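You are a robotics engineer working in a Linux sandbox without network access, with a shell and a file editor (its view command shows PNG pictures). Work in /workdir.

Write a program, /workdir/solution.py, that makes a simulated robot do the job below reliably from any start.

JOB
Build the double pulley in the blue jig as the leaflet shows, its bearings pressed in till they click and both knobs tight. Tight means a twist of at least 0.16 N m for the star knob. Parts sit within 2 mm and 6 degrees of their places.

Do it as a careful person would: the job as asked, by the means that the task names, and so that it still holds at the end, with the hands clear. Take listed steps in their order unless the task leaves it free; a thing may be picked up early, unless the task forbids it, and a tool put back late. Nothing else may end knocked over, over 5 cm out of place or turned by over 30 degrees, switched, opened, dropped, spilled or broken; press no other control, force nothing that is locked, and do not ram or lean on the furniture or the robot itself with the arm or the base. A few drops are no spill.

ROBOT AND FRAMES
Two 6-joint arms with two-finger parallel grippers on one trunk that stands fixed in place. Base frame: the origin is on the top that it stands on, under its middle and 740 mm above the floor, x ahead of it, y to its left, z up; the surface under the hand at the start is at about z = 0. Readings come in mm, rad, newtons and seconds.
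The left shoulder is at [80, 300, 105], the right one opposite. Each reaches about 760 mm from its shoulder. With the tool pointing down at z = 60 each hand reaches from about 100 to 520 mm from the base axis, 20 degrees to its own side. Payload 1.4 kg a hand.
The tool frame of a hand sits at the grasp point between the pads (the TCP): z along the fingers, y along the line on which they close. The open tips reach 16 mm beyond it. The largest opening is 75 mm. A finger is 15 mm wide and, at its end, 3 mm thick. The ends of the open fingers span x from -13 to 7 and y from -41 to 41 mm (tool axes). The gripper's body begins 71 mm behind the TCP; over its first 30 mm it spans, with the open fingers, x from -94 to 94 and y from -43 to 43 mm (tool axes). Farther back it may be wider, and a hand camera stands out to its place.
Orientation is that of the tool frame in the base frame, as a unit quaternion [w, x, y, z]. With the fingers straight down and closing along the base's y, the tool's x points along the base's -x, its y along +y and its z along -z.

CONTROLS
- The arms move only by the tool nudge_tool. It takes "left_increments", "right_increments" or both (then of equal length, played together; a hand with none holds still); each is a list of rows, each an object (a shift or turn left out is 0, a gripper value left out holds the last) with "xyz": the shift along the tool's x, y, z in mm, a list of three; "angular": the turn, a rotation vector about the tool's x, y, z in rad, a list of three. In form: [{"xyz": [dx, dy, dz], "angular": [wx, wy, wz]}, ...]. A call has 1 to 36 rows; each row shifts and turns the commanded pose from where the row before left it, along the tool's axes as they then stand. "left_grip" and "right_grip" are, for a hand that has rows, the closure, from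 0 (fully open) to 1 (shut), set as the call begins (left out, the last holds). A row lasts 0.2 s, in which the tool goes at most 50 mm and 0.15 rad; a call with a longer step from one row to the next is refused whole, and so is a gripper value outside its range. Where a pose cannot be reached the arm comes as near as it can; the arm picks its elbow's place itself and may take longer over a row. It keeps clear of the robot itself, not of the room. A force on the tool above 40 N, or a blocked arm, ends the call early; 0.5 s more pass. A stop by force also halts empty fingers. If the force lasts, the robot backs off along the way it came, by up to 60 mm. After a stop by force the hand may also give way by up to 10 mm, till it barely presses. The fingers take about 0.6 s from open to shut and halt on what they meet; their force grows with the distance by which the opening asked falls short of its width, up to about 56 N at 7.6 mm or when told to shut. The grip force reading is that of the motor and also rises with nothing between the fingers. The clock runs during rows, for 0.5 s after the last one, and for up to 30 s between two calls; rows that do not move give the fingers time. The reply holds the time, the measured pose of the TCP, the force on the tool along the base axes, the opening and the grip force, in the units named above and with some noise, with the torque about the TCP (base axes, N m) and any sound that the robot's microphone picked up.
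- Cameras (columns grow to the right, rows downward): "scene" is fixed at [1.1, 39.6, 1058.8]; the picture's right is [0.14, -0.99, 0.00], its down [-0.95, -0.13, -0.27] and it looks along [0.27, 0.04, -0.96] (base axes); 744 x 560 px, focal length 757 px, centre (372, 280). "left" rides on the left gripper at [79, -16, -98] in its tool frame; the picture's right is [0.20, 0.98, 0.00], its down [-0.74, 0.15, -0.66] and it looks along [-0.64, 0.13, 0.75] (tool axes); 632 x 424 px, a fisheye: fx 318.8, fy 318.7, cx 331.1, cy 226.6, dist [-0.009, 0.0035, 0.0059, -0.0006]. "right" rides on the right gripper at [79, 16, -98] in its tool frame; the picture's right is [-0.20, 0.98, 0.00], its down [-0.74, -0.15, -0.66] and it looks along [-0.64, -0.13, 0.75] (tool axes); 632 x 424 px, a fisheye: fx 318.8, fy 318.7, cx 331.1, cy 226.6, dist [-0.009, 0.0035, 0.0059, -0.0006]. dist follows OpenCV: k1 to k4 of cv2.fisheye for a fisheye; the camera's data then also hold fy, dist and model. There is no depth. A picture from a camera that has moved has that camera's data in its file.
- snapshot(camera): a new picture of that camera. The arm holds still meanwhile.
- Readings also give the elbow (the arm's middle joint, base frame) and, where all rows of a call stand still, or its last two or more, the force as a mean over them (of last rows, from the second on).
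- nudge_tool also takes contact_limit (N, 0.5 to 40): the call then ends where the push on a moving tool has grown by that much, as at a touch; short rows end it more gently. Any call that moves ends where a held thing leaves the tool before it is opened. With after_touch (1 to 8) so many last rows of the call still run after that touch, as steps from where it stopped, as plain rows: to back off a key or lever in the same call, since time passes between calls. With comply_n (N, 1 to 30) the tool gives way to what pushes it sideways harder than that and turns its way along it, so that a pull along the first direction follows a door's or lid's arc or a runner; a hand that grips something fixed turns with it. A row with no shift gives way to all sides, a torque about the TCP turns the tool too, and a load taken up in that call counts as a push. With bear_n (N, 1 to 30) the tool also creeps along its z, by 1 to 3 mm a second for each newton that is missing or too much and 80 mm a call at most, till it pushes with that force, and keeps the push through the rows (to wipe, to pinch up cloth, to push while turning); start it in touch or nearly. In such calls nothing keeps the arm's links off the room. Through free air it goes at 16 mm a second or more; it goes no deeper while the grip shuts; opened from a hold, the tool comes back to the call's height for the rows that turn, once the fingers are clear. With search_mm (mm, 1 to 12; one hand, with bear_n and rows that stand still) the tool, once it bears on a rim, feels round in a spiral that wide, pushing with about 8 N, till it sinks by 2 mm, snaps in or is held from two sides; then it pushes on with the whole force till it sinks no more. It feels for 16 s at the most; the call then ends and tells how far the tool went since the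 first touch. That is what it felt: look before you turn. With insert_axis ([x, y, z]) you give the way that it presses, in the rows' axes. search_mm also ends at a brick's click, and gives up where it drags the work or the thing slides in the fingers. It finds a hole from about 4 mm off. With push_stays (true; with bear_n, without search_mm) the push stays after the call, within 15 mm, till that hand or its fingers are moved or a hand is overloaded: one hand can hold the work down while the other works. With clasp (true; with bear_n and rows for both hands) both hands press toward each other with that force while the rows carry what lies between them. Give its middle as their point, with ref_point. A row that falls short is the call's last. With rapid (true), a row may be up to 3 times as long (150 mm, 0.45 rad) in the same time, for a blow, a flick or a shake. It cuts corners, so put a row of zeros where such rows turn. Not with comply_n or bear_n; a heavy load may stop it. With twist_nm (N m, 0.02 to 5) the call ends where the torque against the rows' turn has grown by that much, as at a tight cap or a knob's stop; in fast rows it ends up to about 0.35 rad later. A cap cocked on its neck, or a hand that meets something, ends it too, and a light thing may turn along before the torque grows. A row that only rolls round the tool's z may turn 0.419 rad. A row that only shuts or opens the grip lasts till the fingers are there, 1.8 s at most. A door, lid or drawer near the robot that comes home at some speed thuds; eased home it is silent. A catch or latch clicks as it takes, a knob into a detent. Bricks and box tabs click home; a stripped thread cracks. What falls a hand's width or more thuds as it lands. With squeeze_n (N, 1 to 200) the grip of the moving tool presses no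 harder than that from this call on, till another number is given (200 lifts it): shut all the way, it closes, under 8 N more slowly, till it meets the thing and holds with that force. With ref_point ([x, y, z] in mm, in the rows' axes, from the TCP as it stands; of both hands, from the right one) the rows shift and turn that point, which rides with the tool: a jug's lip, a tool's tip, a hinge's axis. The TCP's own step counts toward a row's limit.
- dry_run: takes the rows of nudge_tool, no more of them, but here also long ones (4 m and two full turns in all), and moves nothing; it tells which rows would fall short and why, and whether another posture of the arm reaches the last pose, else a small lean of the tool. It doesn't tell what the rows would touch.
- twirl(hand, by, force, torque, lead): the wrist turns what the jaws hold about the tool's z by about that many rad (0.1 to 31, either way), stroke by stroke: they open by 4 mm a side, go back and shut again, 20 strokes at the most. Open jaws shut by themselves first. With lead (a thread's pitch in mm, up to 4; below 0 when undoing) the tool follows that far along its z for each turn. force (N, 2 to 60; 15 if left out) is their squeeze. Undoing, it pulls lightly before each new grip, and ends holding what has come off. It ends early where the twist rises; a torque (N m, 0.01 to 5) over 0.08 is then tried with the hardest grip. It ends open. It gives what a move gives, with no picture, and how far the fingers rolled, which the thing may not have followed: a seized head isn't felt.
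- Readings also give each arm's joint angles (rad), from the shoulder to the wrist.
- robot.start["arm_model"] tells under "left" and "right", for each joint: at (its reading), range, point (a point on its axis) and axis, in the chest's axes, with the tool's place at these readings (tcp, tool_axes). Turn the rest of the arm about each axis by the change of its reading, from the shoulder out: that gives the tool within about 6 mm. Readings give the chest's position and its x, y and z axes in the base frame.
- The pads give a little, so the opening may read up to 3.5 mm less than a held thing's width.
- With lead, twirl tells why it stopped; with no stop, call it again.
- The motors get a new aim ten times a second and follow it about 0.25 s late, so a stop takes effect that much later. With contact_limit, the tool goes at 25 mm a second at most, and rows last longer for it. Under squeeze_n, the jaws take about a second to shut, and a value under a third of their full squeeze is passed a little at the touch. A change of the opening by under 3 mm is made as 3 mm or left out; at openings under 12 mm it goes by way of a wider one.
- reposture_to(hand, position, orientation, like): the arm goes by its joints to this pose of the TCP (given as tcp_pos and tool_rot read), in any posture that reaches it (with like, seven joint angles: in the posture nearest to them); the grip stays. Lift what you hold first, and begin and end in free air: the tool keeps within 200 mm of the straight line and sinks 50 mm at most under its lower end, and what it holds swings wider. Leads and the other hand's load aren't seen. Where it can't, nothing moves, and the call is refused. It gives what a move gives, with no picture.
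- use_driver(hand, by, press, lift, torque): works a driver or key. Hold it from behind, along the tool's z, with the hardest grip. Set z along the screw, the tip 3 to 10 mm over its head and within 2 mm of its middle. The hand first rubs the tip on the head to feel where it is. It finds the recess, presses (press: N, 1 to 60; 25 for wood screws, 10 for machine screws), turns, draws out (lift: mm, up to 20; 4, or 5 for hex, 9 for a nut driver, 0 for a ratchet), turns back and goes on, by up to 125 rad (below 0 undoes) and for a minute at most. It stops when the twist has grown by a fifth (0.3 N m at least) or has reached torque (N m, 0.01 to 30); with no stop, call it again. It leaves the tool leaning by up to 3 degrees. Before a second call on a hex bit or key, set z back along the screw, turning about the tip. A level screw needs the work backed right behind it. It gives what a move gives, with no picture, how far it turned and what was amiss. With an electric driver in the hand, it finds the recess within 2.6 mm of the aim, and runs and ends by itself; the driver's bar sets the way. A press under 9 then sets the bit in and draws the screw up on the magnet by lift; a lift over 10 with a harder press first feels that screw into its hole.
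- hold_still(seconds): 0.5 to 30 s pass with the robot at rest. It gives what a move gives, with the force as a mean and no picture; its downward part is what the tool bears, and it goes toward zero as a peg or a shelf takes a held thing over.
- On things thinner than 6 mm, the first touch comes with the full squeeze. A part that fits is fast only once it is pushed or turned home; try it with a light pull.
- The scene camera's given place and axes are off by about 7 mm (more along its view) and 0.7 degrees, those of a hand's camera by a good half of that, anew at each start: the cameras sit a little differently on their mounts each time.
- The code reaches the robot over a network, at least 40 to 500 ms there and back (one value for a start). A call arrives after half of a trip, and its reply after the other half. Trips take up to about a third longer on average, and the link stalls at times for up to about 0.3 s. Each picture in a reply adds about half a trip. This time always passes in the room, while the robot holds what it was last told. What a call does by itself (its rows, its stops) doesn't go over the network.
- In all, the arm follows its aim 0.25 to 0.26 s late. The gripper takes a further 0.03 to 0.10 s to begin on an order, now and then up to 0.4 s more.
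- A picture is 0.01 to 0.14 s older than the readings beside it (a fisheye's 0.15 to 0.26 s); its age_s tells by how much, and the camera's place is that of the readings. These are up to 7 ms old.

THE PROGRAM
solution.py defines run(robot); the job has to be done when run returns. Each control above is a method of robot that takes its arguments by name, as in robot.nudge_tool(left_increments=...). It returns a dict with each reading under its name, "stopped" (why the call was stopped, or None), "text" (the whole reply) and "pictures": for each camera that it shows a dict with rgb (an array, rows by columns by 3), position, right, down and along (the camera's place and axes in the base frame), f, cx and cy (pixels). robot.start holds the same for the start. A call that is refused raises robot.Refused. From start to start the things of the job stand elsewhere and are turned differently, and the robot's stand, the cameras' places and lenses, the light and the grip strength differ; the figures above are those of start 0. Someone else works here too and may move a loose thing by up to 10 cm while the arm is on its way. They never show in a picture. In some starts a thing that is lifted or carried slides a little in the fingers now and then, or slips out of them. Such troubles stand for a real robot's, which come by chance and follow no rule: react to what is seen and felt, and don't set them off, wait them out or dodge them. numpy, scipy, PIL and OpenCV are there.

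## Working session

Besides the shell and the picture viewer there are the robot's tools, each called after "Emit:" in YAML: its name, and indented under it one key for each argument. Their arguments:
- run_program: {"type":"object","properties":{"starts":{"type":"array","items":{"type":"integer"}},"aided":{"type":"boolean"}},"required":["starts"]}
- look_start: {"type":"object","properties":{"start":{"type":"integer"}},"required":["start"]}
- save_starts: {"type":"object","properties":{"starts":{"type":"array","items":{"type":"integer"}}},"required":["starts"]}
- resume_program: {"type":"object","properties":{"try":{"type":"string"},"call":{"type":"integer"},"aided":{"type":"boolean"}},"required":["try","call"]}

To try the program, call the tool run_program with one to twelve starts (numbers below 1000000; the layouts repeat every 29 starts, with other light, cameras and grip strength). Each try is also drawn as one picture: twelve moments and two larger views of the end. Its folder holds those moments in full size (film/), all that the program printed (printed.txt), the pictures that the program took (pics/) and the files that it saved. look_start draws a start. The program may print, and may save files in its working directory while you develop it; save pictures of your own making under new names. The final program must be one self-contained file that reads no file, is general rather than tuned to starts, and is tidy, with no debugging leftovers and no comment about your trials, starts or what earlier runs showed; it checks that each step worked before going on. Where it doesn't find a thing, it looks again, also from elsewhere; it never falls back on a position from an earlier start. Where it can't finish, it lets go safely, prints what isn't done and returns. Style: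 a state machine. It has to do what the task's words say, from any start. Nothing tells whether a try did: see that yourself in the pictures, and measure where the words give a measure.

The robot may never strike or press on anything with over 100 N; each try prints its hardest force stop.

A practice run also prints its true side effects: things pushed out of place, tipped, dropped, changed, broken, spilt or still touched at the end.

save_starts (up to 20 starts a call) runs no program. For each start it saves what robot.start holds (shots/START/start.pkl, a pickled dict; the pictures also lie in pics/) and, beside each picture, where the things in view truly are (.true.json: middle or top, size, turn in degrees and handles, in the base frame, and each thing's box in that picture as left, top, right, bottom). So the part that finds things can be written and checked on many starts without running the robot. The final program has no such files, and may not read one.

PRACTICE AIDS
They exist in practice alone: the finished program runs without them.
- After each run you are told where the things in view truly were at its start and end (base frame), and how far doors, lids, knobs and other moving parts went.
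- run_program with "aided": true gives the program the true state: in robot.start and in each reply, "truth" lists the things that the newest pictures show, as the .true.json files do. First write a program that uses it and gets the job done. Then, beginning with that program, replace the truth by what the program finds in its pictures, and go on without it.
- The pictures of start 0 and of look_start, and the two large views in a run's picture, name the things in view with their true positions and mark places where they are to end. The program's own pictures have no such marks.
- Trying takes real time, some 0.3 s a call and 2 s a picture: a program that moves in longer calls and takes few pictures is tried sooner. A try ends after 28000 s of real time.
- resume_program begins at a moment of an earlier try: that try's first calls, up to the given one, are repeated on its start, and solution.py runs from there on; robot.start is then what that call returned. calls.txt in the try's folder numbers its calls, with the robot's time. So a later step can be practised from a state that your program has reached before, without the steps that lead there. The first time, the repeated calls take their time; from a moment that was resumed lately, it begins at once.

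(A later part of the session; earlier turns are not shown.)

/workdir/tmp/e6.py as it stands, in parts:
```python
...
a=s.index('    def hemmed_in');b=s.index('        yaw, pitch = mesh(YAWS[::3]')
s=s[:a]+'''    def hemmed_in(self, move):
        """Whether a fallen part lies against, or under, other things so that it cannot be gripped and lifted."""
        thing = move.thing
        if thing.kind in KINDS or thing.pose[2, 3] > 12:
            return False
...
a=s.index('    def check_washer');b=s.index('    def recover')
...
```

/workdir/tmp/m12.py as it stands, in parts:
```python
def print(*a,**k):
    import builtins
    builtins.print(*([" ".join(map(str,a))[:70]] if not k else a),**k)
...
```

Emit:
run_program:
  starts: [325,326,327,328,329,330,331,332,333,334,335,336]

```text
start 325: the program ran to its end; ended at 966 s after 661 calls; force stops 0; side effects: none; picture: runs/047_start325/film.png
truly, at the start (base frame, mm): side plate middle [347.0, 312.0, 18.0], turned -88.0 degrees; side plate middle [437.0, 315.0, 18.0], turned -88.0 degrees; axle bolt middle [432.0, -40.0, 26.0], turned 48.0 degrees; flanged bush middle [413.0, 166.0, 5.0], turned -156.0 degrees; pulley wheel middle [421.0, 30.0, 8.0], turned 61.0 degrees; spacer middle [518.0, -253.0, 4.0], turned -165.0 degrees; washer middle [322.0, -274.0, 17.0], turned -83.0 degrees; axle bolt middle [233.0, 55.0, 26.0], turned -48.0 degrees; flanged bush middle [202.0, 169.0, 5.0], turned -55.0 degrees; pulley wheel middle [218.0, -380.0, 8.0], turned 14.0 degrees; spacer middle [294.0, -165.0, 4.0], turned -18.0 degrees; washer middle [373.0, -267.0, 17.0], turned -83.0 degrees; ball bearing middle [397.0, -412.0, 5.0], turned 62.0 degrees; star knob middle [85.0, 102.0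, 11.0], turned 144.0 degrees; ball bearing middle [310.0, -392.0, 5.0], turned 49.0 degrees; star knob middle [325.0, 174.0, 11.0], turned -154.0 degrees
truly, at the end (base frame, mm): side plate middle [328.0, 25.0, 18.0], turned -90.0 degrees; side plate middle [328.0, 25.0, 48.0], turned -90.0 degrees; axle bolt middle [328.0, -15.0, 36.0], turned 83.0 degrees; pulley wheel middle [328.0, 65.0, 30.0], turned 110.0 degrees; washer middle [328.0, 65.0, 51.0], turned -137.0 degrees; axle bolt middle [328.0, 65.0, 36.0], turned -36.0 degrees; pulley wheel middle [328.0, -15.0, 30.0], turned -4.0 degrees; washer middle [328.0, -15.0, 51.0], turned -86.0 degrees; star knob middle [329.0, -14.0, 64.0], turned 59.0 degrees; star knob middle [328.0, 66.0, 64.0], turned 66.0 degrees; washer pegs middle [347.0, -271.0, 10.0], turned -83.0 degrees; plate rest middle [392.0, 313.0, 8.0], turned -88.0 degrees; hex key middle [548.0, -335.0, 3.0], turned -115.0 degrees; pencil middle [538.0, 545.0, 4.0], turned -75.0 degrees; notebook middle [608.0, 375.0, 7.0], turned -84.0 degrees; enamel mug middle [568.0, -505.0, 40.0], turned 50.0 degrees
Done.

start 326: the program ran to its end; ended at 977 s after 652 calls; force stops 0; side effects: none; picture: runs/047_start326/film.png
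truly, at the start (base frame, mm): side plate middle [221.0, 386.0, 18.0], turned -72.0 degrees; side plate middle [306.0, 414.0, 18.0], turned -72.0 degrees; axle bolt middle [372.0, -89.0, 26.0], turned 115.0 degrees; flanged bush middle [443.0, 134.0, 5.0], turned 16.0 degrees; pulley wheel middle [411.0, -166.0, 8.0], turned -83.0 degrees; spacer middle [320.0, -96.0, 4.0], turned 98.0 degrees; washer middle [297.0, -283.0, 17.0], turned -70.0 degrees; axle bolt middle [443.0, 355.0, 26.0], turned 105.0 degrees; flanged bush middle [192.0, 35.0, 5.0], turned 49.0 degrees; pulley wheel middle [204.0, 214.0, 8.0], turned -153.0 degrees; spacer middle [119.0, 26.0, 4.0], turned -2.0 degrees; washer middle [346.0, -265.0, 17.0], turned -70.0 degrees; ball bearing middle [213.0, -176.0, 5.0], turned -11.0 degrees; star knob middle [152.0, 116.0, 11.0], turned -7.0 degrees; ball bearing middle [571.0, -105.0, 5.0], turned -59.0 degrees; star knob middle [336.0, -29.0, 11.0], turned -115.0 degrees
truly, at the end (base frame, mm): side plate middle [328.0, 125.0, 48.0], turned -90.0 degrees; side plate middle [328.0, 124.0, 18.0], turned -90.0 degrees; pulley wheel middle [328.0, 85.0, 30.0], turned -23.0 degrees; washer middle [328.0, 85.0, 51.0], turned -52.0 degrees; pulley wheel middle [328.0, 165.0, 30.0], turned -130.0 degrees; washer middle [328.0, 165.0, 51.0], turned -11.0 degrees; star knob middle [328.0, 84.0, 64.0], turned -102.0 degrees; star knob middle [329.0, 164.0, 64.0], turned -56.0 degrees; plate rest middle [263.0, 400.0, 8.0], turned -72.0 degrees; washer pegs middle [322.0, -274.0, 10.0], turned -70.0 degrees; enamel mug middle [568.0, -405.0, 40.0], turned 50.0 degrees; hex key middle [548.0, -235.0, 3.0], turned -115.0 degrees; pulley leaflet middle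 [581.0, 145.0, 133.0], turned -90.0 degrees; notebook middle [608.0, 475.0, 7.0], turned -84.0 degrees; tape measure middle [638.0, -205.0, 33.0], turned -70.0 degrees; insulating tape middle [668.0, -325.0, 10.0], turned -90.0 degrees
Setback: the flanged bush slipped out of the left hand
Setback: the flanged bush does not show under the hand
Done.

start 327: the program ran to its end; ended at 1079 s after 722 calls; force stops 0; side effects: none; picture: runs/047_start327/film.png
truly, at the start (base frame, mm): side plate middle [236.0, 299.0, 18.0], turned -88.0 degrees; side plate middle [326.0, 302.0, 18.0], turned -88.0 degrees; axle bolt middle [189.0, 198.0, 26.0], turned 76.0 degrees; flanged bush middle [173.0, -38.0, 5.0], turned -79.0 degrees; pulley wheel middle [40.0, -106.0, 8.0], turned 94.0 degrees; spacer middle [254.0, -382.0, 4.0], turned -14.0 degrees; washer middle [247.0, -320.0, 17.0], turned -89.0 degrees; axle bolt middle [323.0, 137.0, 26.0], turned -42.0 degrees; flanged bush middle [381.0, 400.0, 5.0], turned -7.0 degrees; pulley wheel middle [190.0, -115.0, 8.0], turned -58.0 degrees; spacer middle [439.0, 44.0, 4.0], turned -16.0 degrees; washer middle [299.0, -320.0, 17.0], turned -89.0 degrees; ball bearing middle [387.0, -215.0, 5.0], turned -76.0 degrees; star knob middle [370.0, 66.0, 11.0], turned -82.0 degrees; ball bearing middle [168.0, -293.0, 5.0], turned -28.0 degrees; star knob middle [375.0, -334.0, 11.0], turned 47.0 degrees
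truly, at the end (base frame, mm): side plate middle [278.0, -25.0, 18.0], turned -90.0 degrees; side plate middle [278.0, -25.0, 48.0], turned -90.0 degrees; axle bolt middle [278.0, -65.0, 36.0], turned -156.0 degrees; pulley wheel middle [278.0, -65.0, 30.0], turned 75.0 degrees; washer middle [278.0, -65.0, 51.0], turned -90.0 degrees; pulley wheel middle [278.0, 15.0, 30.0], turned -36.0 degrees; washer middle [278.0, 15.0, 51.0], turned -90.0 degrees; star knob middle [277.0, 15.0, 64.0], turned 167.0 degrees; star knob middle [279.0, -64.0, 64.0], turned 54.0 degrees; washer pegs middle [273.0, -320.0, 10.0], turned -89.0 degrees; plate rest middle [281.0, 301.0, 8.0], turned -88.0 degrees; hex key middle [498.0, -385.0, 3.0], turned -115.0 degrees; pencil middle [488.0, 495.0, 4.0], turned -75.0 degrees; notebook middle [558.0, 325.0, 7.0], turned -84.0 degrees; tape measure middle [588.0, -355.0, 33.0], turned -70.0 degrees; enamel mug middle [518.0, -555.0, 40.0], turned 50.0 degrees
Done.

start 328: the program ran to its end; ended at 1120 s after 608 calls; force stops 0; side effects: none; picture: runs/047_start328/film.png
truly, at the start (base frame, mm): side plate middle [177.0, 199.0, 18.0], turned -68.0 degrees; side plate middle [260.0, 234.0, 18.0], turned -68.0 degrees; axle bolt middle [229.0, -165.0, 26.0], turned 117.0 degrees; flanged bush middle [374.0, 192.0, 5.0], turned -18.0 degrees; pulley wheel middle [233.0, -270.0, 8.0], turned -177.0 degrees; spacer middle [421.0, -138.0, 4.0], turned 118.0 degrees; washer middle [204.0, -470.0, 17.0], turned -67.0 degrees; axle bolt middle [416.0, 101.0, 26.0], turned 80.0 degrees; flanged bush middle [435.0, -83.0, 5.0], turned -141.0 degrees; pulley wheel middle [209.0, 19.0, 8.0], turned 171.0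 degrees; spacer middle [297.0, -296.0, 4.0], turned -84.0 degrees; washer middle [252.0, -450.0, 17.0], turned -67.0 degrees; ball bearing middle [360.0, -227.0, 5.0], turned -52.0 degrees; star knob middle [405.0, 30.0, 11.0], turned -176.0 degrees; ball bearing middle [414.0, -329.0, 5.0], turned -168.0 degrees; star knob middle [431.0, -264.0, 11.0], turned -75.0 degrees
truly, at the end (base frame, mm): side plate middle [328.0, -75.0, 48.0], turned -90.0 degrees; side plate middle [328.0, -76.0, 18.0], turned -90.0 degrees; axle bolt middle [328.0, -115.0, 36.0], turned 83.0 degrees; flanged bush middle [328.0, -35.0, 24.0], turned 29.0 degrees; pulley wheel middle [328.0, -115.0, 30.0], turned -178.0 degrees; spacer middle [328.0, -35.0, 42.0], turned 116.0 degrees; washer middle [328.0, -115.0, 51.0], turned -67.0 degrees; axle bolt middle [328.0, -35.0, 36.0], turned -96.0 degrees; flanged bush middle [328.0, -115.0, 24.0], turned -141.0 degrees; pulley wheel middle [328.0, -35.0, 30.0], turned -148.0 degrees; washer middle [328.0, -35.0, 51.0], turned -68.0 degrees; ball bearing middle [328.0, -35.0, 33.0], turned -53.0 degrees; star knob middle [329.0, -114.0, 64.0], turned 42.0 degrees; star knob middle [327.0, -36.0, 64.0], turned -134.0 degrees; washer pegs middle [228.0, -460.0, 10.0], turned -67.0 degrees; plate rest middle [218.0, 217.0, 8.0], turned -68.0 degrees
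Done.

start 329: the program ran to its end; ended at 1208 s after 669 calls; force stops 0; side effects: none; picture: runs/047_start329/film.png
truly, at the start (base frame, mm): side plate middle [294.0, 376.0, 18.0], turned -60.0 degrees; side plate middle [372.0, 421.0, 18.0], turned -60.0 degrees; axle bolt middle [461.0, 416.0, 26.0], turned -145.0 degrees; flanged bush middle [427.0, 108.0, 5.0], turned 161.0 degrees; pulley wheel middle [141.0, -179.0, 8.0], turned 4.0 degrees; spacer middle [464.0, -203.0, 4.0], turned -41.0 degrees; washer middle [194.0, -345.0, 17.0], turned -62.0 degrees; axle bolt middle [205.0, 81.0, 26.0], turned 100.0 degrees; flanged bush middle [251.0, 199.0, 5.0], turned -38.0 degrees; pulley wheel middle [374.0, 186.0, 8.0], turned -72.0 degrees; spacer middle [170.0, -42.0, 4.0], turned 163.0 degrees; washer middle [240.0, -321.0, 17.0], turned -62.0 degrees; ball bearing middle [367.0, -286.0, 5.0], turned 139.0 degrees; star knob middle [422.0, 11.0, 11.0], turned -55.0 degrees; ball bearing middle [161.0, -97.0, 5.0], turned -149.0 degrees; star knob middle [445.0, -87.0, 11.0], turned -160.0 degrees
truly, at the end (base frame, mm): side plate middle [328.0, 25.0, 48.0], turned -90.0 degrees; side plate middle [328.0, 25.0, 18.0], turned -90.0 degrees; axle bolt middle [328.0, -15.0, 36.0], turned -37.0 degrees; pulley wheel middle [328.0, -15.0, 30.0], turned -61.0 degrees; washer middle [328.0, 65.0, 51.0], turned -41.0 degrees; pulley wheel middle [328.0, 65.0, 30.0], turned -71.0 degrees; washer middle [328.0, -15.0, 51.0], turned 72.0 degrees; star knob middle [327.0, 64.0, 64.0], turned -149.0 degrees; star knob middle [329.0, -16.0, 64.0], turned -61.0 degrees; washer pegs middle [217.0, -333.0, 10.0], turned -62.0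 degrees; plate rest middle [333.0, 398.0, 8.0], turned -60.0 degrees; hex key middle [548.0, -335.0, 3.0], turned -115.0 degrees; pencil middle [538.0, 545.0, 4.0], turned -75.0 degrees; enamel mug middle [568.0, -505.0, 40.0], turned 50.0 degrees; notebook middle [608.0, 375.0, 7.0], turned -84.0 degrees; tape measure middle [638.0, -305.0, 33.0], turned -70.0 degrees
Done.

start 330: the program ran to its end; ended at 1112 s after 652 calls; force stops 0; side effects: none; picture: runs/047_start330/film.png
truly, at the start (base frame, mm): side plate middle [271.0, 452.0, 18.0], turned -60.0 degrees; side plate middle [349.0, 496.0, 18.0], turned -60.0 degrees; axle bolt middle [276.0, 328.0, 26.0], turned 35.0 degrees; flanged bush middle [179.0, 98.0, 5.0], turned -157.0 degrees; pulley wheel middle [217.0, -4.0, 8.0], turned -50.0 degrees; spacer middle [242.0, 86.0, 4.0], turned -14.0 degrees; washer middle [297.0, -270.0, 17.0], turned -108.0 degrees; axle bolt middle [228.0, 237.0, 26.0], turned 174.0 degrees; flanged bush middle [420.0, 201.0, 5.0], turned 26.0 degrees; pulley wheel middle [433.0, -209.0, 8.0], turned 100.0 degrees; spacer middle [138.0, -289.0, 4.0], turned -142.0 degrees; washer middle [347.0, -286.0, 17.0], turned -108.0 degrees; ball bearing middle [307.0, -92.0, 5.0], turned -43.0 degrees; star knob middle [394.0, 125.0, 11.0], turned -154.0 degrees; ball bearing middle [213.0, 151.0, 5.0], turned -180.0 degrees; star knob middle [101.0, -14.0, 11.0], turned 135.0 degrees
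truly, at the end (base frame, mm): side plate middle [327.0, 125.0, 18.0], turned -90.0 degrees; side plate middle [387.0, 111.0, 8.0], turned -89.0 degrees; axle bolt middle [328.0, 85.0, 36.0], turned 30.0 degrees; pulley wheel middle [327.0, 165.0, 30.0], turned -29.0 degrees; spacer middle [327.0, 165.0, 43.0], turned 9.0 degrees; washer middle [297.0, -270.0, 17.0], turned -108.0 degrees; axle bolt middle [328.0, 165.0, 36.0], turned 150.0 degrees; pulley wheel middle [327.0, 85.0, 30.0], turned 151.0 degrees; spacer middle [327.0, 85.0, 43.0], turned -149.0 degrees; washer middle [347.0, -286.0, 17.0], turned -108.0 degrees; ball bearing middle [327.0, 85.0, 34.0], turned -22.0 degrees; star knob middle [465.0, 134.0, 11.0], turned -31.0 degrees; ball bearing middle [327.0, 165.0, 34.0], turned 174.0 degrees; star knob middle [101.0, -14.0, 11.0], turned 135.0 degrees; washer pegs middle [322.0, -278.0, 10.0], turned -108.0 degrees; plate rest middle [310.0, 474.0, 8.0], turned -60.0 degrees
Setback: the side plate slipped out of the left hand
Not done: side plate, washer on the left, washer on the right, star knob on the left, star knob on the right

start 331: the program ran to its end; ended at 882 s after 624 calls; force stops 0; side effects: none; picture: runs/047_start331/film.png
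truly, at the start (base frame, mm): side plate middle [232.0, 416.0, 18.0], turned -65.0 degrees; side plate middle [313.0, 454.0, 18.0], turned -65.0 degrees; axle bolt middle [462.0, 134.0, 26.0], turned 12.0 degrees; flanged bush middle [283.0, 266.0, 5.0], turned -24.0 degrees; pulley wheel middle [422.0, -18.0, 8.0], turned 102.0 degrees; spacer middle [226.0, -267.0, 4.0], turned -107.0 degrees; washer middle [370.0, -304.0, 17.0], turned -123.0 degrees; axle bolt middle [443.0, 80.0, 26.0], turned -51.0 degrees; flanged bush middle [277.0, 216.0, 5.0], turned 100.0 degrees; pulley wheel middle [156.0, 171.0, 8.0], turned 33.0 degrees; spacer middle [387.0, 160.0, 4.0], turned -65.0 degrees; washer middle [414.0, -332.0, 17.0], turned -123.0 degrees; ball bearing middle [227.0, -84.0, 5.0], turned -130.0 degrees; star knob middle [315.0, -128.0, 11.0], turned -11.0 degrees; ball bearing middle [222.0, 13.0, 5.0], turned -109.0 degrees; star knob middle [414.0, -171.0, 11.0], turned 136.0 degrees
truly, at the end (base frame, mm): side plate middle [328.0, 74.0, 18.0], turned -90.0 degrees; side plate middle [328.0, 75.0, 48.0], turned -90.0 degrees; axle bolt middle [328.0, 35.0, 36.0], turned -37.0 degrees; pulley wheel middle [328.0, 35.0, 30.0], turned 111.0 degrees; washer middle [328.0, 35.0, 51.0], turned -121.0 degrees; pulley wheel middle [328.0, 115.0, 30.0], turned 77.0 degrees; washer middle [328.0, 115.0, 51.0], turned 53.0 degrees; star knob middle [327.0, 114.0, 63.0], turned -139.0 degrees; star knob middle [328.0, 36.0, 64.0], turned 111.0 degrees; plate rest middle [272.0, 435.0, 8.0], turned -65.0 degrees; washer pegs middle [392.0, -318.0, 10.0], turned -123.0 degrees; hex key middle [548.0, -285.0, 3.0], turned -115.0 degrees; enamel mug middle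 [568.0, -455.0, 40.0], turned 50.0 degrees; tape measure middle [638.0, -255.0, 33.0], turned -70.0 degrees; notebook middle [608.0, 425.0, 7.0], turned -84.0 degrees; pencil middle [538.0, 595.0, 4.0], turned -75.0 degrees
Done.

start 332: the program ran to its end; ended at 922 s after 651 calls; force stops 0; side effects: none; picture: runs/047_start332/film.png
truly, at the start (base frame, mm): side plate middle [300.0, 393.0, 18.0], turned -75.0 degrees; side plate middle [387.0, 417.0, 18.0], turned -75.0 degrees; axle bolt middle [144.0, -86.0, 26.0], turned -7.0 degrees; flanged bush middle [329.0, 216.0, 5.0], turned -95.0 degrees; pulley wheel middle [250.0, -241.0, 8.0], turned -128.0 degrees; spacer middle [381.0, -214.0, 4.0], turned -87.0 degrees; washer middle [195.0, -368.0, 17.0], turned -86.0 degrees; axle bolt middle [425.0, -10.0, 26.0], turned 164.0 degrees; flanged bush middle [269.0, -55.0, 5.0], turned 33.0 degrees; pulley wheel middle [195.0, -1.0, 8.0], turned 157.0 degrees; spacer middle [321.0, -187.0, 4.0], turned -122.0 degrees; washer middle [247.0, -364.0, 17.0], turned -86.0 degrees; ball bearing middle [416.0, -360.0, 5.0], turned -175.0 degrees; star knob middle [130.0, 146.0, 11.0], turned -138.0 degrees; ball bearing middle [431.0, -98.0, 5.0], turned 51.0 degrees; star knob middle [261.0, -117.0, 11.0], turned 48.0 degrees
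truly, at the end (base frame, mm): side plate middle [328.0, 25.0, 18.0], turned -90.0 degrees; side plate middle [328.0, 25.0, 48.0], turned -90.0 degrees; pulley wheel middle [328.0, -15.0, 30.0], turned -177.0 degrees; washer middle [328.0, 65.0, 51.0], turned -91.0 degrees; axle bolt middle [328.0, -15.0, 36.0], turned 143.0 degrees; pulley wheel middle [328.0, 65.0, 30.0], turned 177.0 degrees; washer middle [328.0, -15.0, 51.0], turned -98.0 degrees; star knob middle [327.0, 65.0, 64.0], turned -180.0 degrees; star knob middle [329.0, -15.0, 64.0], turned 12.0 degrees; washer pegs middle [221.0, -366.0, 10.0], turned -86.0 degrees; plate rest middle [343.0, 405.0, 8.0], turned -75.0 degrees; hex key middle [548.0, -335.0, 3.0], turned -115.0 degrees; enamel mug middle [568.0, -505.0, 40.0], turned 50.0 degrees; pencil middle [538.0, 545.0, 4.0], turned -75.0 degrees; notebook middle [608.0, 375.0, 7.0], turned -84.0 degrees; tape measure middle [638.0, -305.0, 33.0], turned -70.0 degrees
Done.

start 333: the program ran to its end; ended at 909 s after 623 calls; force stops 0; side effects: none; picture: runs/047_start333/film.png
truly, at the start (base frame, mm): side plate middle [196.0, 333.0, 18.0], turned -75.0 degrees; side plate middle [283.0, 356.0, 18.0], turned -75.0 degrees; axle bolt middle [144.0, -17.0, 26.0], turned 130.0 degrees; flanged bush middle [278.0, 201.0, 5.0], turned -94.0 degrees; pulley wheel middle [231.0, -191.0, 8.0], turned 3.0 degrees; spacer middle [271.0, -69.0, 4.0], turned 77.0 degrees; washer middle [213.0, -380.0, 17.0], turned -67.0 degrees; axle bolt middle [449.0, 10.0, 26.0], turned -151.0 degrees; flanged bush middle [418.0, 89.0, 5.0], turned 67.0 degrees; pulley wheel middle [428.0, -62.0, 8.0], turned -179.0 degrees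; spacer middle [432.0, -362.0, 4.0], turned 141.0 degrees; washer middle [261.0, -360.0, 17.0], turned -67.0 degrees; ball bearing middle [382.0, -141.0, 5.0], turned 93.0 degrees; star knob middle [156.0, 70.0, 11.0], turned -49.0 degrees; ball bearing middle [229.0, 5.0, 5.0], turned -19.0 degrees; star knob middle [337.0, -232.0, 11.0], turned 178.0 degrees
truly, at the end (base frame, mm): side plate middle [328.0, 26.0, 48.0], turned -90.0 degrees; side plate middle [329.0, 25.0, 18.0], turned -90.0 degrees; pulley wheel middle [328.0, -15.0, 30.0], turned -14.0 degrees; washer middle [328.0, 65.0, 51.0], turned -138.0 degrees; axle bolt middle [328.0, -15.0, 36.0], turned -156.0 degrees; pulley wheel middle [328.0, 65.0, 30.0], turned -126.0 degrees; washer middle [328.0, -15.0, 51.0], turned -67.0 degrees; star knob middle [328.0, 64.0, 64.0], turned -109.0 degrees; star knob middle [327.0, -15.0, 64.0], turned -167.0 degrees; plate rest middle [240.0, 345.0, 8.0], turned -75.0 degrees; washer pegs middle [237.0, -370.0, 10.0], turned -67.0 degrees; hex key middle [548.0, -335.0, 3.0], turned -115.0 degrees; pencil middle [538.0, 545.0, 4.0], turned -75.0 degrees; enamel mug middle [568.0, -505.0, 40.0], turned 50.0 degrees; notebook middle [608.0, 375.0, 7.0], turned -84.0 degrees; tape measure middle [638.0, -305.0, 33.0], turned -70.0 degrees
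Done.

start 334: the program ran to its end; ended at 1660 s after 822 calls; force stops 0; side effects: none; picture: runs/047_start334/film.png
truly, at the start (base frame, mm): side plate middle [333.0, 506.0, 18.0], turned -96.0 degrees; side plate middle [423.0, 495.0, 18.0], turned -96.0 degrees; axle bolt middle [322.0, 322.0, 26.0], turned 55.0 degrees; flanged bush middle [403.0, 299.0, 5.0], turned -86.0 degrees; pulley wheel middle [266.0, -57.0, 8.0], turned -175.0 degrees; spacer middle [379.0, -88.0, 4.0], turned -16.0 degrees; washer middle [298.0, -232.0, 17.0], turned -63.0 degrees; axle bolt middle [431.0, 122.0, 26.0], turned -16.0 degrees; flanged bush middle [391.0, 370.0, 5.0], turned 168.0 degrees; pulley wheel middle [442.0, -8.0, 8.0], turned 119.0 degrees; spacer middle [172.0, -15.0, 4.0], turned -109.0 degrees; washer middle [344.0, -208.0, 17.0], turned -63.0 degrees; ball bearing middle [142.0, -207.0, 5.0], turned -2.0 degrees; star knob middle [160.0, 223.0, 11.0], turned 55.0 degrees; ball bearing middle [240.0, 112.0, 5.0], turned 136.0 degrees; star knob middle [409.0, -196.0, 11.0], turned -15.0 degrees
truly, at the end (base frame, mm): side plate middle [256.0, 115.0, 23.0], turned -55.0 degrees; side plate middle [163.0, 122.0, 26.0], turned -166.0 degrees; pulley wheel middle [220.0, 141.0, 29.0], turned -156.0 degrees; spacer middle [248.0, 66.0, 32.0], turned 108.0 degrees; washer middle [225.0, 173.0, 1.0], turned 3.0 degrees; pulley wheel middle [258.0, 71.0, 30.0], turned -153.0 degrees; ball bearing middle [255.0, 70.0, 30.0], turned -55.0 degrees; star knob middle [221.0, 196.0, 11.0], turned -73.0 degrees; star knob middle [409.0, -196.0, 11.0], turned -15.0 degrees; washer pegs middle [321.0, -220.0, 10.0], turned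 -63.0 degrees; plate rest middle [378.0, 501.0, 8.0], turned -96.0 degrees; enamel mug middle [568.0, -405.0, 40.0], turned 50.0 degrees; hex key middle [548.0, -235.0, 3.0], turned -115.0 degrees; notebook middle [608.0, 475.0, 7.0], turned -84.0 degrees; pulley leaflet middle [597.0, 125.0, 133.0], turned -90.0 degrees; tape measure middle [638.0, -205.0, 33.0], turned -70.0 degrees
Setback: the star knob on the left is not between the fingers
Not done: axle bolt on the left, axle bolt on the right, side plate, flanged bush on the left, flanged bush on the right, pulley wheel on the left, pulley wheel on the right, ball bearing on the left, ball bearing on the right, spacer on the left, spacer on the right, side plate, washer on the left, washer on the right, star knob on the left, star knob on the right

start 335: the program ran to its end; ended at 1142 s after 715 calls; force stops 0; side effects: none; picture: runs/047_start335/film.png
truly, at the start (base frame, mm): side plate middle [331.0, 452.0, 18.0], turned -85.0 degrees; side plate middle [420.0, 460.0, 18.0], turned -85.0 degrees; axle bolt middle [129.0, 194.0, 26.0], turned 173.0 degrees; flanged bush middle [436.0, 28.0, 5.0], turned 157.0 degrees; pulley wheel middle [334.0, -99.0, 8.0], turned 56.0 degrees; spacer middle [157.0, 23.0, 4.0], turned -62.0 degrees; washer middle [392.0, -250.0, 17.0], turned -121.0 degrees; axle bolt middle [256.0, 406.0, 26.0], turned -19.0 degrees; flanged bush middle [240.0, 149.0, 5.0], turned -147.0 degrees; pulley wheel middle [128.0, 98.0, 8.0], turned -150.0 degrees; spacer middle [245.0, 74.0, 4.0], turned -78.0 degrees; washer middle [436.0, -277.0, 17.0], turned -121.0 degrees; ball bearing middle [210.0, -322.0, 5.0], turned 175.0 degrees; star knob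 middle [321.0, 282.0, 11.0], turned 15.0 degrees; ball bearing middle [155.0, -208.0, 5.0], turned 80.0 degrees; star knob middle [457.0, -134.0, 11.0], turned -134.0 degrees
truly, at the end (base frame, mm): side plate middle [328.0, 124.0, 18.0], turned -90.0 degrees; side plate middle [328.0, 125.0, 48.0], turned -90.0 degrees; pulley wheel middle [328.0, 85.0, 30.0], turned 111.0 degrees; pulley wheel middle [328.0, 165.0, 30.0], turned -156.0 degrees; washer middle [328.0, 85.0, 51.0], turned -57.0 degrees; star knob middle [328.0, 164.0, 64.0], turned -60.0 degrees; star knob middle [327.0, 85.0, 64.0], turned 180.0 degrees; plate rest middle [376.0, 456.0, 8.0], turned -85.0 degrees; washer pegs middle [414.0, -264.0, 10.0], turned -121.0 degrees; enamel mug middle [568.0, -405.0, 40.0], turned 50.0 degrees; hex key middle [548.0, -235.0, 3.0], turned -115.0 degrees; notebook middle [608.0, 475.0, 7.0], turned -84.0 degrees; pulley leaflet middle [584.0, 132.0, 133.0], turned -95.0 degrees; pencil middle [538.0, 645.0, 4.0], turned -75.0 degrees; tape measure middle [638.0, -205.0, 33.0], turned -70.0 degrees; insulating tape middle [668.0, -325.0, 10.0], turned -90.0 degrees
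Setback: the pulley wheel does not show under the hand
Setback: out of the right arm's reach
Done.

start 336: the program ran to its end; ended at 984 s after 678 calls; force stops 0; side effects: none; picture: runs/047_start336/film.png
truly, at the start (base frame, mm): side plate middle [339.0, 464.0, 18.0], turned -76.0 degrees; side plate middle [426.0, 486.0, 18.0], turned -76.0 degrees; axle bolt middle [304.0, 260.0, 26.0], turned 11.0 degrees; flanged bush middle [496.0, 352.0, 5.0], turned -47.0 degrees; pulley wheel middle [208.0, -8.0, 8.0], turned -100.0 degrees; spacer middle [315.0, -45.0, 4.0], turned 27.0 degrees; washer middle [356.0, -195.0, 17.0], turned -99.0 degrees; axle bolt middle [243.0, 377.0, 26.0], turned -44.0 degrees; flanged bush middle [346.0, 273.0, 5.0], turned 174.0 degrees; pulley wheel middle [202.0, -128.0, 8.0], turned 175.0 degrees; spacer middle [197.0, -235.0, 4.0], turned 0.0 degrees; washer middle [407.0, -203.0, 17.0], turned -99.0 degrees; ball bearing middle [445.0, -279.0, 5.0], turned 102.0 degrees; star knob middle [391.0, -65.0, 11.0], turned -21.0 degrees; ball bearing middle [442.0, 56.0, 5.0], turned 153.0 degrees; star knob middle [186.0, 110.0, 11.0], turned -134.0 degrees
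truly, at the end (base frame, mm): side plate middle [328.0, 125.0, 18.0], turned -90.0 degrees; side plate middle [328.0, 125.0, 48.0], turned -90.0 degrees; pulley wheel middle [328.0, 165.0, 30.0], turned -75.0 degrees; pulley wheel middle [328.0, 85.0, 30.0], turned 126.0 degrees; washer middle [328.0, 85.0, 51.0], turned -157.0 degrees; star knob middle [327.0, 84.0, 64.0], turned -145.0 degrees; star knob middle [327.0, 165.0, 64.0], turned -168.0 degrees; plate rest middle [383.0, 475.0, 8.0], turned -76.0 degrees; washer pegs middle [381.0, -199.0, 10.0], turned -99.0 degrees; enamel mug middle [568.0, -405.0, 40.0], turned 50.0 degrees; hex key middle [548.0, -235.0, 3.0], turned -115.0 degrees; notebook middle [608.0, 475.0, 7.0], turned -84.0 degrees; pulley leaflet middle [583.0, 97.0, 133.0], turned -91.0 degrees; pencil middle [538.0, 645.0, 4.0], turned -75.0 degrees; tape measure middle [638.0, -205.0, 33.0], turned -70.0 degrees
Setback: the side plate slipped out of the left hand
Done.
```

View /workdir/runs/047_start334/film.png

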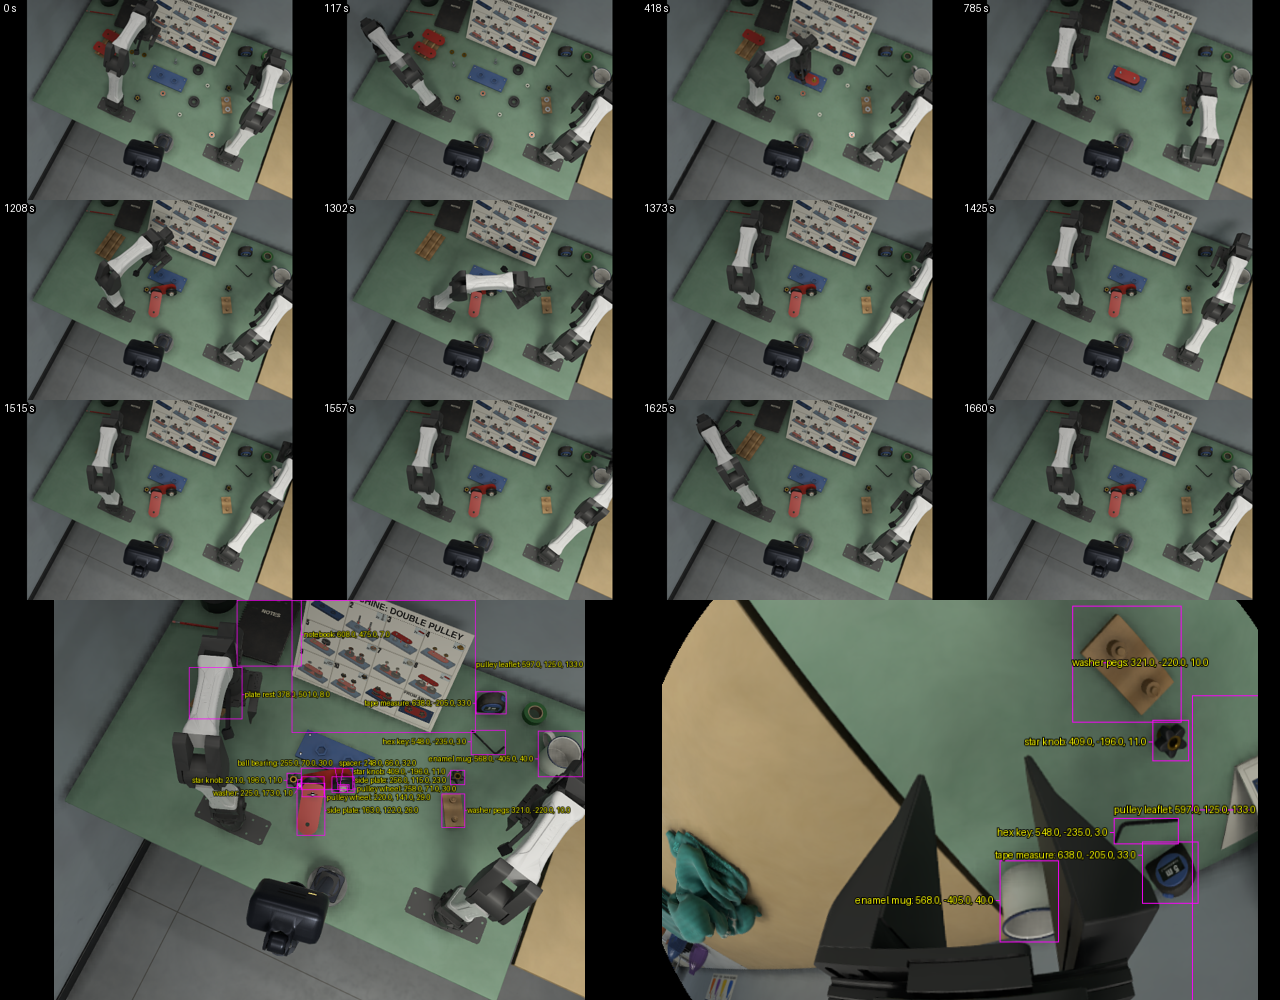

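```bash
cd /workdir && ls runs/047_start334 runs/047_start334/film; ls runs/047_start334/pics | wc -l; ls runs/047_start334/pics | sed -n '200,210p'; sed -n '470,480p' runs/047_start334/calls.txt | cut -c1-200; cat src/77_knob.py; cat tmp/t21.py
```

```text
runs/047_start334:
calls.txt
film
film.png
pics
printed.txt
solution.py

runs/047_start334/film:
00_0s.png
01_117s.png
02_418s.png
03_785s.png
04_1208s.png
05_1302s.png
06_1373s.png
07_1425s.png
08_1515s.png
09_1557s.png
10_1625s.png
11_1660s.png
502
512_left.png
514_left.json
514_left.png
521_left.json
521_left.png
525_left.json
525_left.png
537_left.json
537_left.png
540_right.json
540_right.png
470 741.1 s nudge_tool
471 741.5 s snapshot
472 743.7 s nudge_tool
473 744.1 s snapshot
474 745.4 s nudge_tool
475 746.7 s nudge_tool
476 748.0 s nudge_tool
477 749.3 s nudge_tool
478 751.1 s nudge_tool
479 751.6 s snapshot
480 753.9 s nudge_tool
# ----------------------------------------------------------------------------
# Screwing a knob on.
# ----------------------------------------------------------------------------

class Winder:
    """A hand that turns a knob on its bolt. Turns count clockwise from where the wrist's roll ends."""

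    THREAD_PITCH = 1.5
    TIGHT_TWIST = 0.4
    REGRIP_OPENING = 52.0

    def __init__(self, hands, arm, seat):
        """Brings the held knob over its bolt."""
        self.hands, self.arm, self.seat = hands, arm, seat
        joints = arm.model.joints(hands.room.jig @ seat.pose(BOLT_TOP) @ turned(YAWS) @ inverse(arm.load.pose))
        self.first = YAWS[np.where(joint_room(joints) > 0.06, joints[:, 5], -np.inf).argmax()]
        self.axle = hands.bring_over(arm, seat, self.first) @ seat.pose(0) @ turned(self.first)
        self.grip = inverse(arm.load.pose)
        turns = np.arange(0, STROKE + 0.01, YAWS[1])
        able = np.cumprod(arm.room(self.hand_at(BOLT_TOP + 0 * turns, turns)) > 0.03).sum()
        self.stroke = np.floor((able - 0.5) * YAWS[1] / KNOB.period) * KNOB.period
        if self.stroke <= 0:
            raise Setback('the wrist cannot turn the ' + seat.name)
        self.level, self.turn, self.drag = BOLT_TOP, 0.0, []
        self.to_go = self.last_seen = BOLT_TOP - seat.level

    def hand_at(self, level, turn):
        return self.axle @ pose(np.asarray(level)[..., None] * UP, spin(2, -turn)) @ self.grip

    def swing(self, end, step, opening=None, **options):
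        """Turns the hand about the axle; forward, it follows the thread."""
        arm, start = self.arm, self.turn
        turns = np.linspace(start, end, max(int(np.ceil(abs(end - start) / step)), 1) + 1)[1:]
        lead = self.THREAD_PITCH / (2 * np.pi) * (end > start)
        path = arm.model.joints(self.hand_at(self.level - lead * (turns - start), turns), (0, np.sign(start - end)))
        arm.send(path, opening, True, 0 if opening is None else 3, rapid=step > 0.12, **options)
        if arm.stopped:
            end = wrap(-yaw_of(inverse(self.axle) @ arm.hand @ inverse(self.grip)) - self.stroke / 2) + self.stroke / 2
        self.turn, self.level, self.to_go = end, self.level - lead * (end - start), self.to_go - lead * (end - start)

    def set_on(self):
        """Sets the knob on the bolt's end."""
        arm = self.arm
        arm.move(self.hand_at(BOLT_TOP + 3.5, 0), 0.7, 1.5, tries=6)
        align_note(arm, self.seat, self.axle @ inverse(self.seat.pose(0)), BOLT_TOP + 3.5, arm.miss(self.hand_at(BOLT_TOP + 3.5, 0)))
        arm.sink(self.hand_at(BOLT_TOP - 9, 0))
        note('knob down', arm.miss(self.hand_at(BOLT_TOP, 0)), arm.force, arm.lag())
        self.level = BOLT_TOP + arm.miss(self.hand_at(BOLT_TOP, 0))[2]

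    def catch_thread(self):
        """Turns the knob by a stroke under a light push."""
        arm = self.arm
        self.level -= 4
        self.swing(self.stroke, 0.16, twist_nm=0.3)
        self.level += arm.lag()
        arm.push(self.hand_at(self.level, self.turn))
        arm.load = None
        note('knob started', np.degrees([self.stroke, self.turn]), self.level, arm.force, truths(KNOB.name, near=apply(arm.hand, TIP_POINT)))

    def take_hold(self, seen):
        """Comes back to the knob, which has been seen at this pose from its seat, and grips it."""
        arm, hands = self.arm, self.hands
        self.to_go = self.last_seen = np.clip(seen[2, 3], 0, BOLT_TOP - self.seat.level)
        self.level, self.turn = self.seat.level + self.to_go, (self.first - yaw_of(seen)) % KNOB.period
        hands.go_over(arm, hands.above(arm, self.hand_at(self.level + 20, self.turn), 10), self.REGRIP_OPENING)
        hands.come_down(arm, self.hand_at(self.level + 20, self.turn))
        self.axle = hands.see_jig(arm.look()) @ self.seat.pose(0) @ turned(self.first)
        arm.move(self.hand_at(self.level, self.turn), 1.0, 1.5)
        arm.set_jaws(0)

    def go_back(self):
        """Lets the knob go and turns back by whole lobes."""
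        self.swing(self.turn - np.floor(self.turn / KNOB.period + 0.03) * KNOB.period, 0.38, self.REGRIP_OPENING)

    def check_progress(self):
        """Now and then, looks whether the knob has gone down by as much as it has been turned."""
        if self.to_go < -3:
            raise Setback('the %s does not get tight' % self.seat.name)
        if self.last_seen - self.to_go > 4:
            seen, self.last_seen = self.hands.see_on_axle(self.arm, self.seat), self.to_go
            if seen is not None and seen[2, 3] > self.to_go + 3:
                raise Setback('the %s does not go down its thread' % self.seat.name)

    def wind(self):
        """Turns the knob by a stroke, slowly when near its seat; True if the twist rose."""
        arm, near = self.arm, self.to_go < 2.2
        self.swing(self.stroke, 0.11 if near else 0.24, 0.0, twist_nm=0.15 if near else 0.25)
        note('stroke', np.degrees(self.turn), self.to_go, arm.miss(self.hand_at(self.level, self.turn)), arm.torque, arm.force, arm.opening, bool(arm.stopped))
        if abs(arm.opening - KNOB.width) > 4:
            raise Setback('the %s is not between the fingers' % self.seat.name)
        if not arm.stopped and not near:
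            self.drag.append(arm.torque[2])
        return bool(arm.stopped) or self.twist() > 0.15

    def twist(self):
        """The twist on the knob, beyond the drag of the joints."""
        return self.arm.torque[2] - np.median(self.drag or [0.1])

    def tighten(self):
        """Turns on in small steps; True once the knob is tight."""
        if self.turn > self.stroke - 0.4:
            self.arm.push(self.arm.hand)
            self.swing(self.turn - KNOB.period, 0.38, self.REGRIP_OPENING)
            self.arm.set_jaws(0)
        for step in range(16):
            self.swing(self.turn + 0.045, 0.11)
            note('  more', np.degrees(self.turn), self.arm.torque, self.twist())
            if self.twist() > self.TIGHT_TWIST:
                self.arm.push(self.arm.hand)
                return True
            if self.turn > self.stroke or (step >= 4 and self.twist() < 0.1):
                break
        return False


exec(open('/workdir/dev/sol.py').read())
import json,glob
np.set_printoptions(precision=2,suppress=True,linewidth=200)
def filepic(f):
    d=json.load(open(f[:-4]+'.json'));d['rgb']=cv2.imread(f)[...,::-1];return Picture(d)
st=pickle.load(open('/workdir/shots/0/start.pkl','rb'));M={s:inverse(readpose(st,s))@Picture(st['pictures'][s]).pose for s in SIDES}
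if __name__=='__main__':
  ims=[]
  for n in (29,32,34,39,42,44,72,75,77):
    p=filepic(f'/workdir/runs/040_start323/pics/{n:03d}_right.png');hide_fingers(p,M['right'],75)
    plan = Plan(p, (60, -400), (620, 400), 5.0);yaws = np.radians(np.arange(-90, 90, 7.5))
    scores = plan.slabs('jig', JIG_TOP, JIG_HALF, 20, yaws) * ramp(plan.ring('table', 0, 60, 125, 0.6), 0.1, 0.6)
    for sc, place, index in plan.peaks(scores.max(0), 0.2, 100, 1):
        jig = flat_pose(*place, yaws[scores[(slice(None), *index)].argmax()])
        fit = fit_jig(p, jig, 12, 0.06, (20, 12, 7, 4));print(n,round(sc,2),place,fit.sides,fit.pose[2,2].round(3),fit.pose[:3,3]);ims.append(cv2.resize(drawfit(p,fit),None,fx=.6,fy=.6))
  tile(ims,3)
```

```bash
cd /workdir && ls runs/047_start334/pics/*.png | sed 's/.*\///' | awk -F_ '$1>=500 && $1<=580' | tr '\n' ' '; awk '$1>=505 && $1<=570' runs/047_start334/calls.txt | awk '{printf "%s:%s:%s ", $1,$2,substr($4,1,4)}'; cat dev/sol.py
```

```text
509_right.png 512_left.png 514_left.png 521_left.png 525_left.png 537_left.png 540_right.png 543_right.png 549_right.png 553_right.png 566_right.png 568_right.png 570_right.png 579_right.png 505:794.0:nudg 506:794.4:snap 507:796.7:nudg 508:800.2:nudg 509:801.9:nudg 510:802.3:snap 511:804.0:nudg 512:805.1:nudg 513:806.2:nudg 514:807.5:nudg 515:808.8:nudg 516:810.1:nudg 517:811.5:nudg 518:812.8:nudg 519:814.1:nudg 520:815.2:nudg 521:816.5:nudg 522:818.2:nudg 523:818.6:snap 524:823.1:nudg 525:823.5:snap 526:825.7:nudg 527:826.1:snap 528:827.4:nudg 529:828.7:nudg 530:830.0:nudg 531:831.4:nudg 532:832.5:nudg 533:833.6:nudg 534:834.9:nudg 535:835.3:snap 536:837.6:nudg 537:841.5:nudg 538:843.3:nudg 539:843.7:snap 540:845.2:nudg 541:846.3:nudg 542:847.4:nudg 543:848.6:nudg 544:850.0:nudg 545:851.3:nudg 546:852.6:nudg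 547:854.0:nudg 548:855.4:nudg 549:856.7:nudg 550:857.8:nudg 551:859.1:nudg 552:860.9:nudg 553:861.2:snap 554:867.9:nudg 555:869.4:nudg 556:869.8:dry_ 557:874.5:nudg 558:874.9:snap 559:875.8:dry_ 560:877.7:nudg 561:878.1:snap 562:879.5:nudg 563:880.7:nudg 564:882.1:nudg 565:883.4:nudg 566:884.7:nudg 567:885.8:nudg 568:887.1:nudg 569:887.5:snap 570:888.2:dry_ exec(open('/workdir/dev/off.py').read());exec(open('/workdir/dev/rec.py').read())
def note(*a): print(*a)
def placed(run,ns,ck=None):
    """pictures of a run, placed by the arm models of a checkpoint"""
    import os
    cks=sorted(int(f[3:-4]) for f in os.listdir(f'/workdir/runs/{run}') if f.startswith('ck_'))
    job=restore(f'/workdir/runs/{run}/ck_{ck or max([c for c in cks if c<=min(ns)] or cks[:1])}.pkl');out=[]
    for e in load(run):
        for a in job.hands.arms:
            if a.side+'_tcp_pos' in e['reply']: a.read(e['reply'])
        if e['n'] in ns and e['name']=='snapshot' and 'scene' not in e['reply']['pictures']:
            a=[a for a in job.hands.arms if a.side in e['reply']['pictures']][0]
            p=Picture(getpic(e));p.joints,p.play,p.opening,p.n,p.arm,p.hand=a.joints,a.play,a.opening,e['n'],a,a.hand;out.append(a.place_picture(p))
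    return job,out
```

```bash
cd /workdir && ls runs/047_start334/pics/*.png | sed 's/.*\///' | awk -F_ '$1>=560 && $1<=660' | tr '\n' ' '; awk '$1>=570 && $1<=620' runs/047_start334/calls.txt | awk '{printf "%s:%s:%s ", $1,$2,substr($4,1,4)}'; echo; cat runs/047_start334/pics/566_right.json; grep -c snapshot runs/047_start334/calls.txt; grep -n "def tile" -A8 dev/off.py
```

```text
566_right.png 568_right.png 570_right.png 579_right.png 583_right.png 597_right.png 603_left.png 606_left.png 614_left.png 620_left.png 633_left.png 635_left.png 637_left.png 639_left.png 641_left.png 643_left.png 645_left.png 647_left.png 649_left.png 651_left.png 653_left.png 656_left.png 658_left.png 660_left.png 570:888.2:dry_ 571:890.1:nudg 572:890.7:dry_ 573:897.6:nudg 574:899.2:nudg 575:899.6:snap 576:901.0:nudg 577:902.1:nudg 578:903.4:nudg 579:904.7:nudg 580:912.0:nudg 581:913.3:nudg 582:917.4:nudg 583:922.5:nudg 584:923.6:nudg 585:925.0:nudg 586:926.5:nudg 587:926.9:snap 588:929.1:nudg 589:929.5:snap 590:934.1:nudg 591:934.5:snap 592:936.7:nudg 593:937.1:snap 594:941.7:nudg 595:942.1:snap 596:944.3:nudg 597:944.7:snap 598:947.2:nudg 599:947.6:snap 600:952.4:nudg 601:952.8:snap 602:956.4:nudg 603:956.9:snap 604:959.1:nudg 605:959.5:snap 606:964.5:nudg 607:965.0:snap 608:967.1:nudg 609:967.5:snap 610:970.0:nudg 611:970.4:snap 612:975.9:nudg 613:976.3:snap 614:980.1:nudg 615:980.5:snap 616:983.8:nudg 617:984.2:snap 618:990.1:nudg 619:990.5:snap 620:994.7:nudg 
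{"position": [230.8, 57.0, 182.1], "right": [-0.2113, 0.9751, 0.0676], "down": [0.6118, 0.078, 0.7872], "along": [0.7623, 0.2076, -0.613], "f": 318.8, "cx": 331.1, "cy": 226.6, "fy": 318.7, "dist": [-0.009, 0.0035, 0.0059, -0.0006], "model": "fisheye", "age_s": 0.212}248
```

```bash
cd /workdir && python3 -c "
import cv2,numpy as np
ims=[cv2.imread(f'runs/047_start334/pics/{n}.png') for n in ('606_left','614_left','620_left','633_left')]
cv2.imwrite('tmp/a.png',np.vstack([np.hstack(ims[:2]),np.hstack(ims[2:])]))"
```

```text
(no output)
```

View /workdir/tmp/a.png

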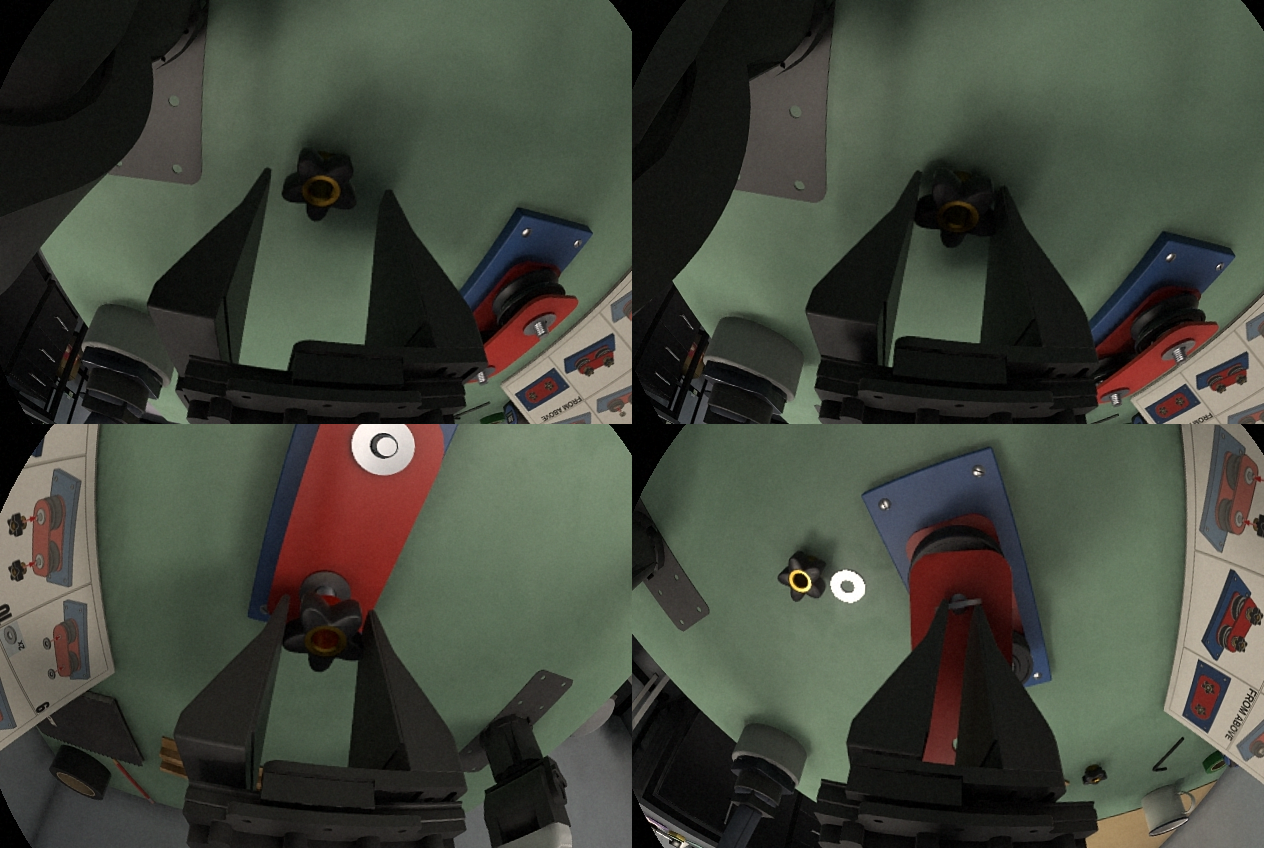

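```bash
cd /workdir && cat > tmp/peek.py <<'E'
def run(robot):
    r=robot.start
    for s in ('left','right'):
        if r[s+'_tcp_pos'][2]<125: print(s,[[round(v,2) for v in r[s+k]] for k in('_tcp_pos','_tool_rot','_wrist_force','_ft_torque')],r[s+'_gripper_width'])
    print(r['stopped'],[l for l in r['text'].split('\n') if not l.startswith(('t:','left_','right_','chest','taken'))])
    for c in ('left','right','scene'): robot.snapshot(camera=c)
E
cp tmp/peek.py solution.py
```

```text
(no output)
```

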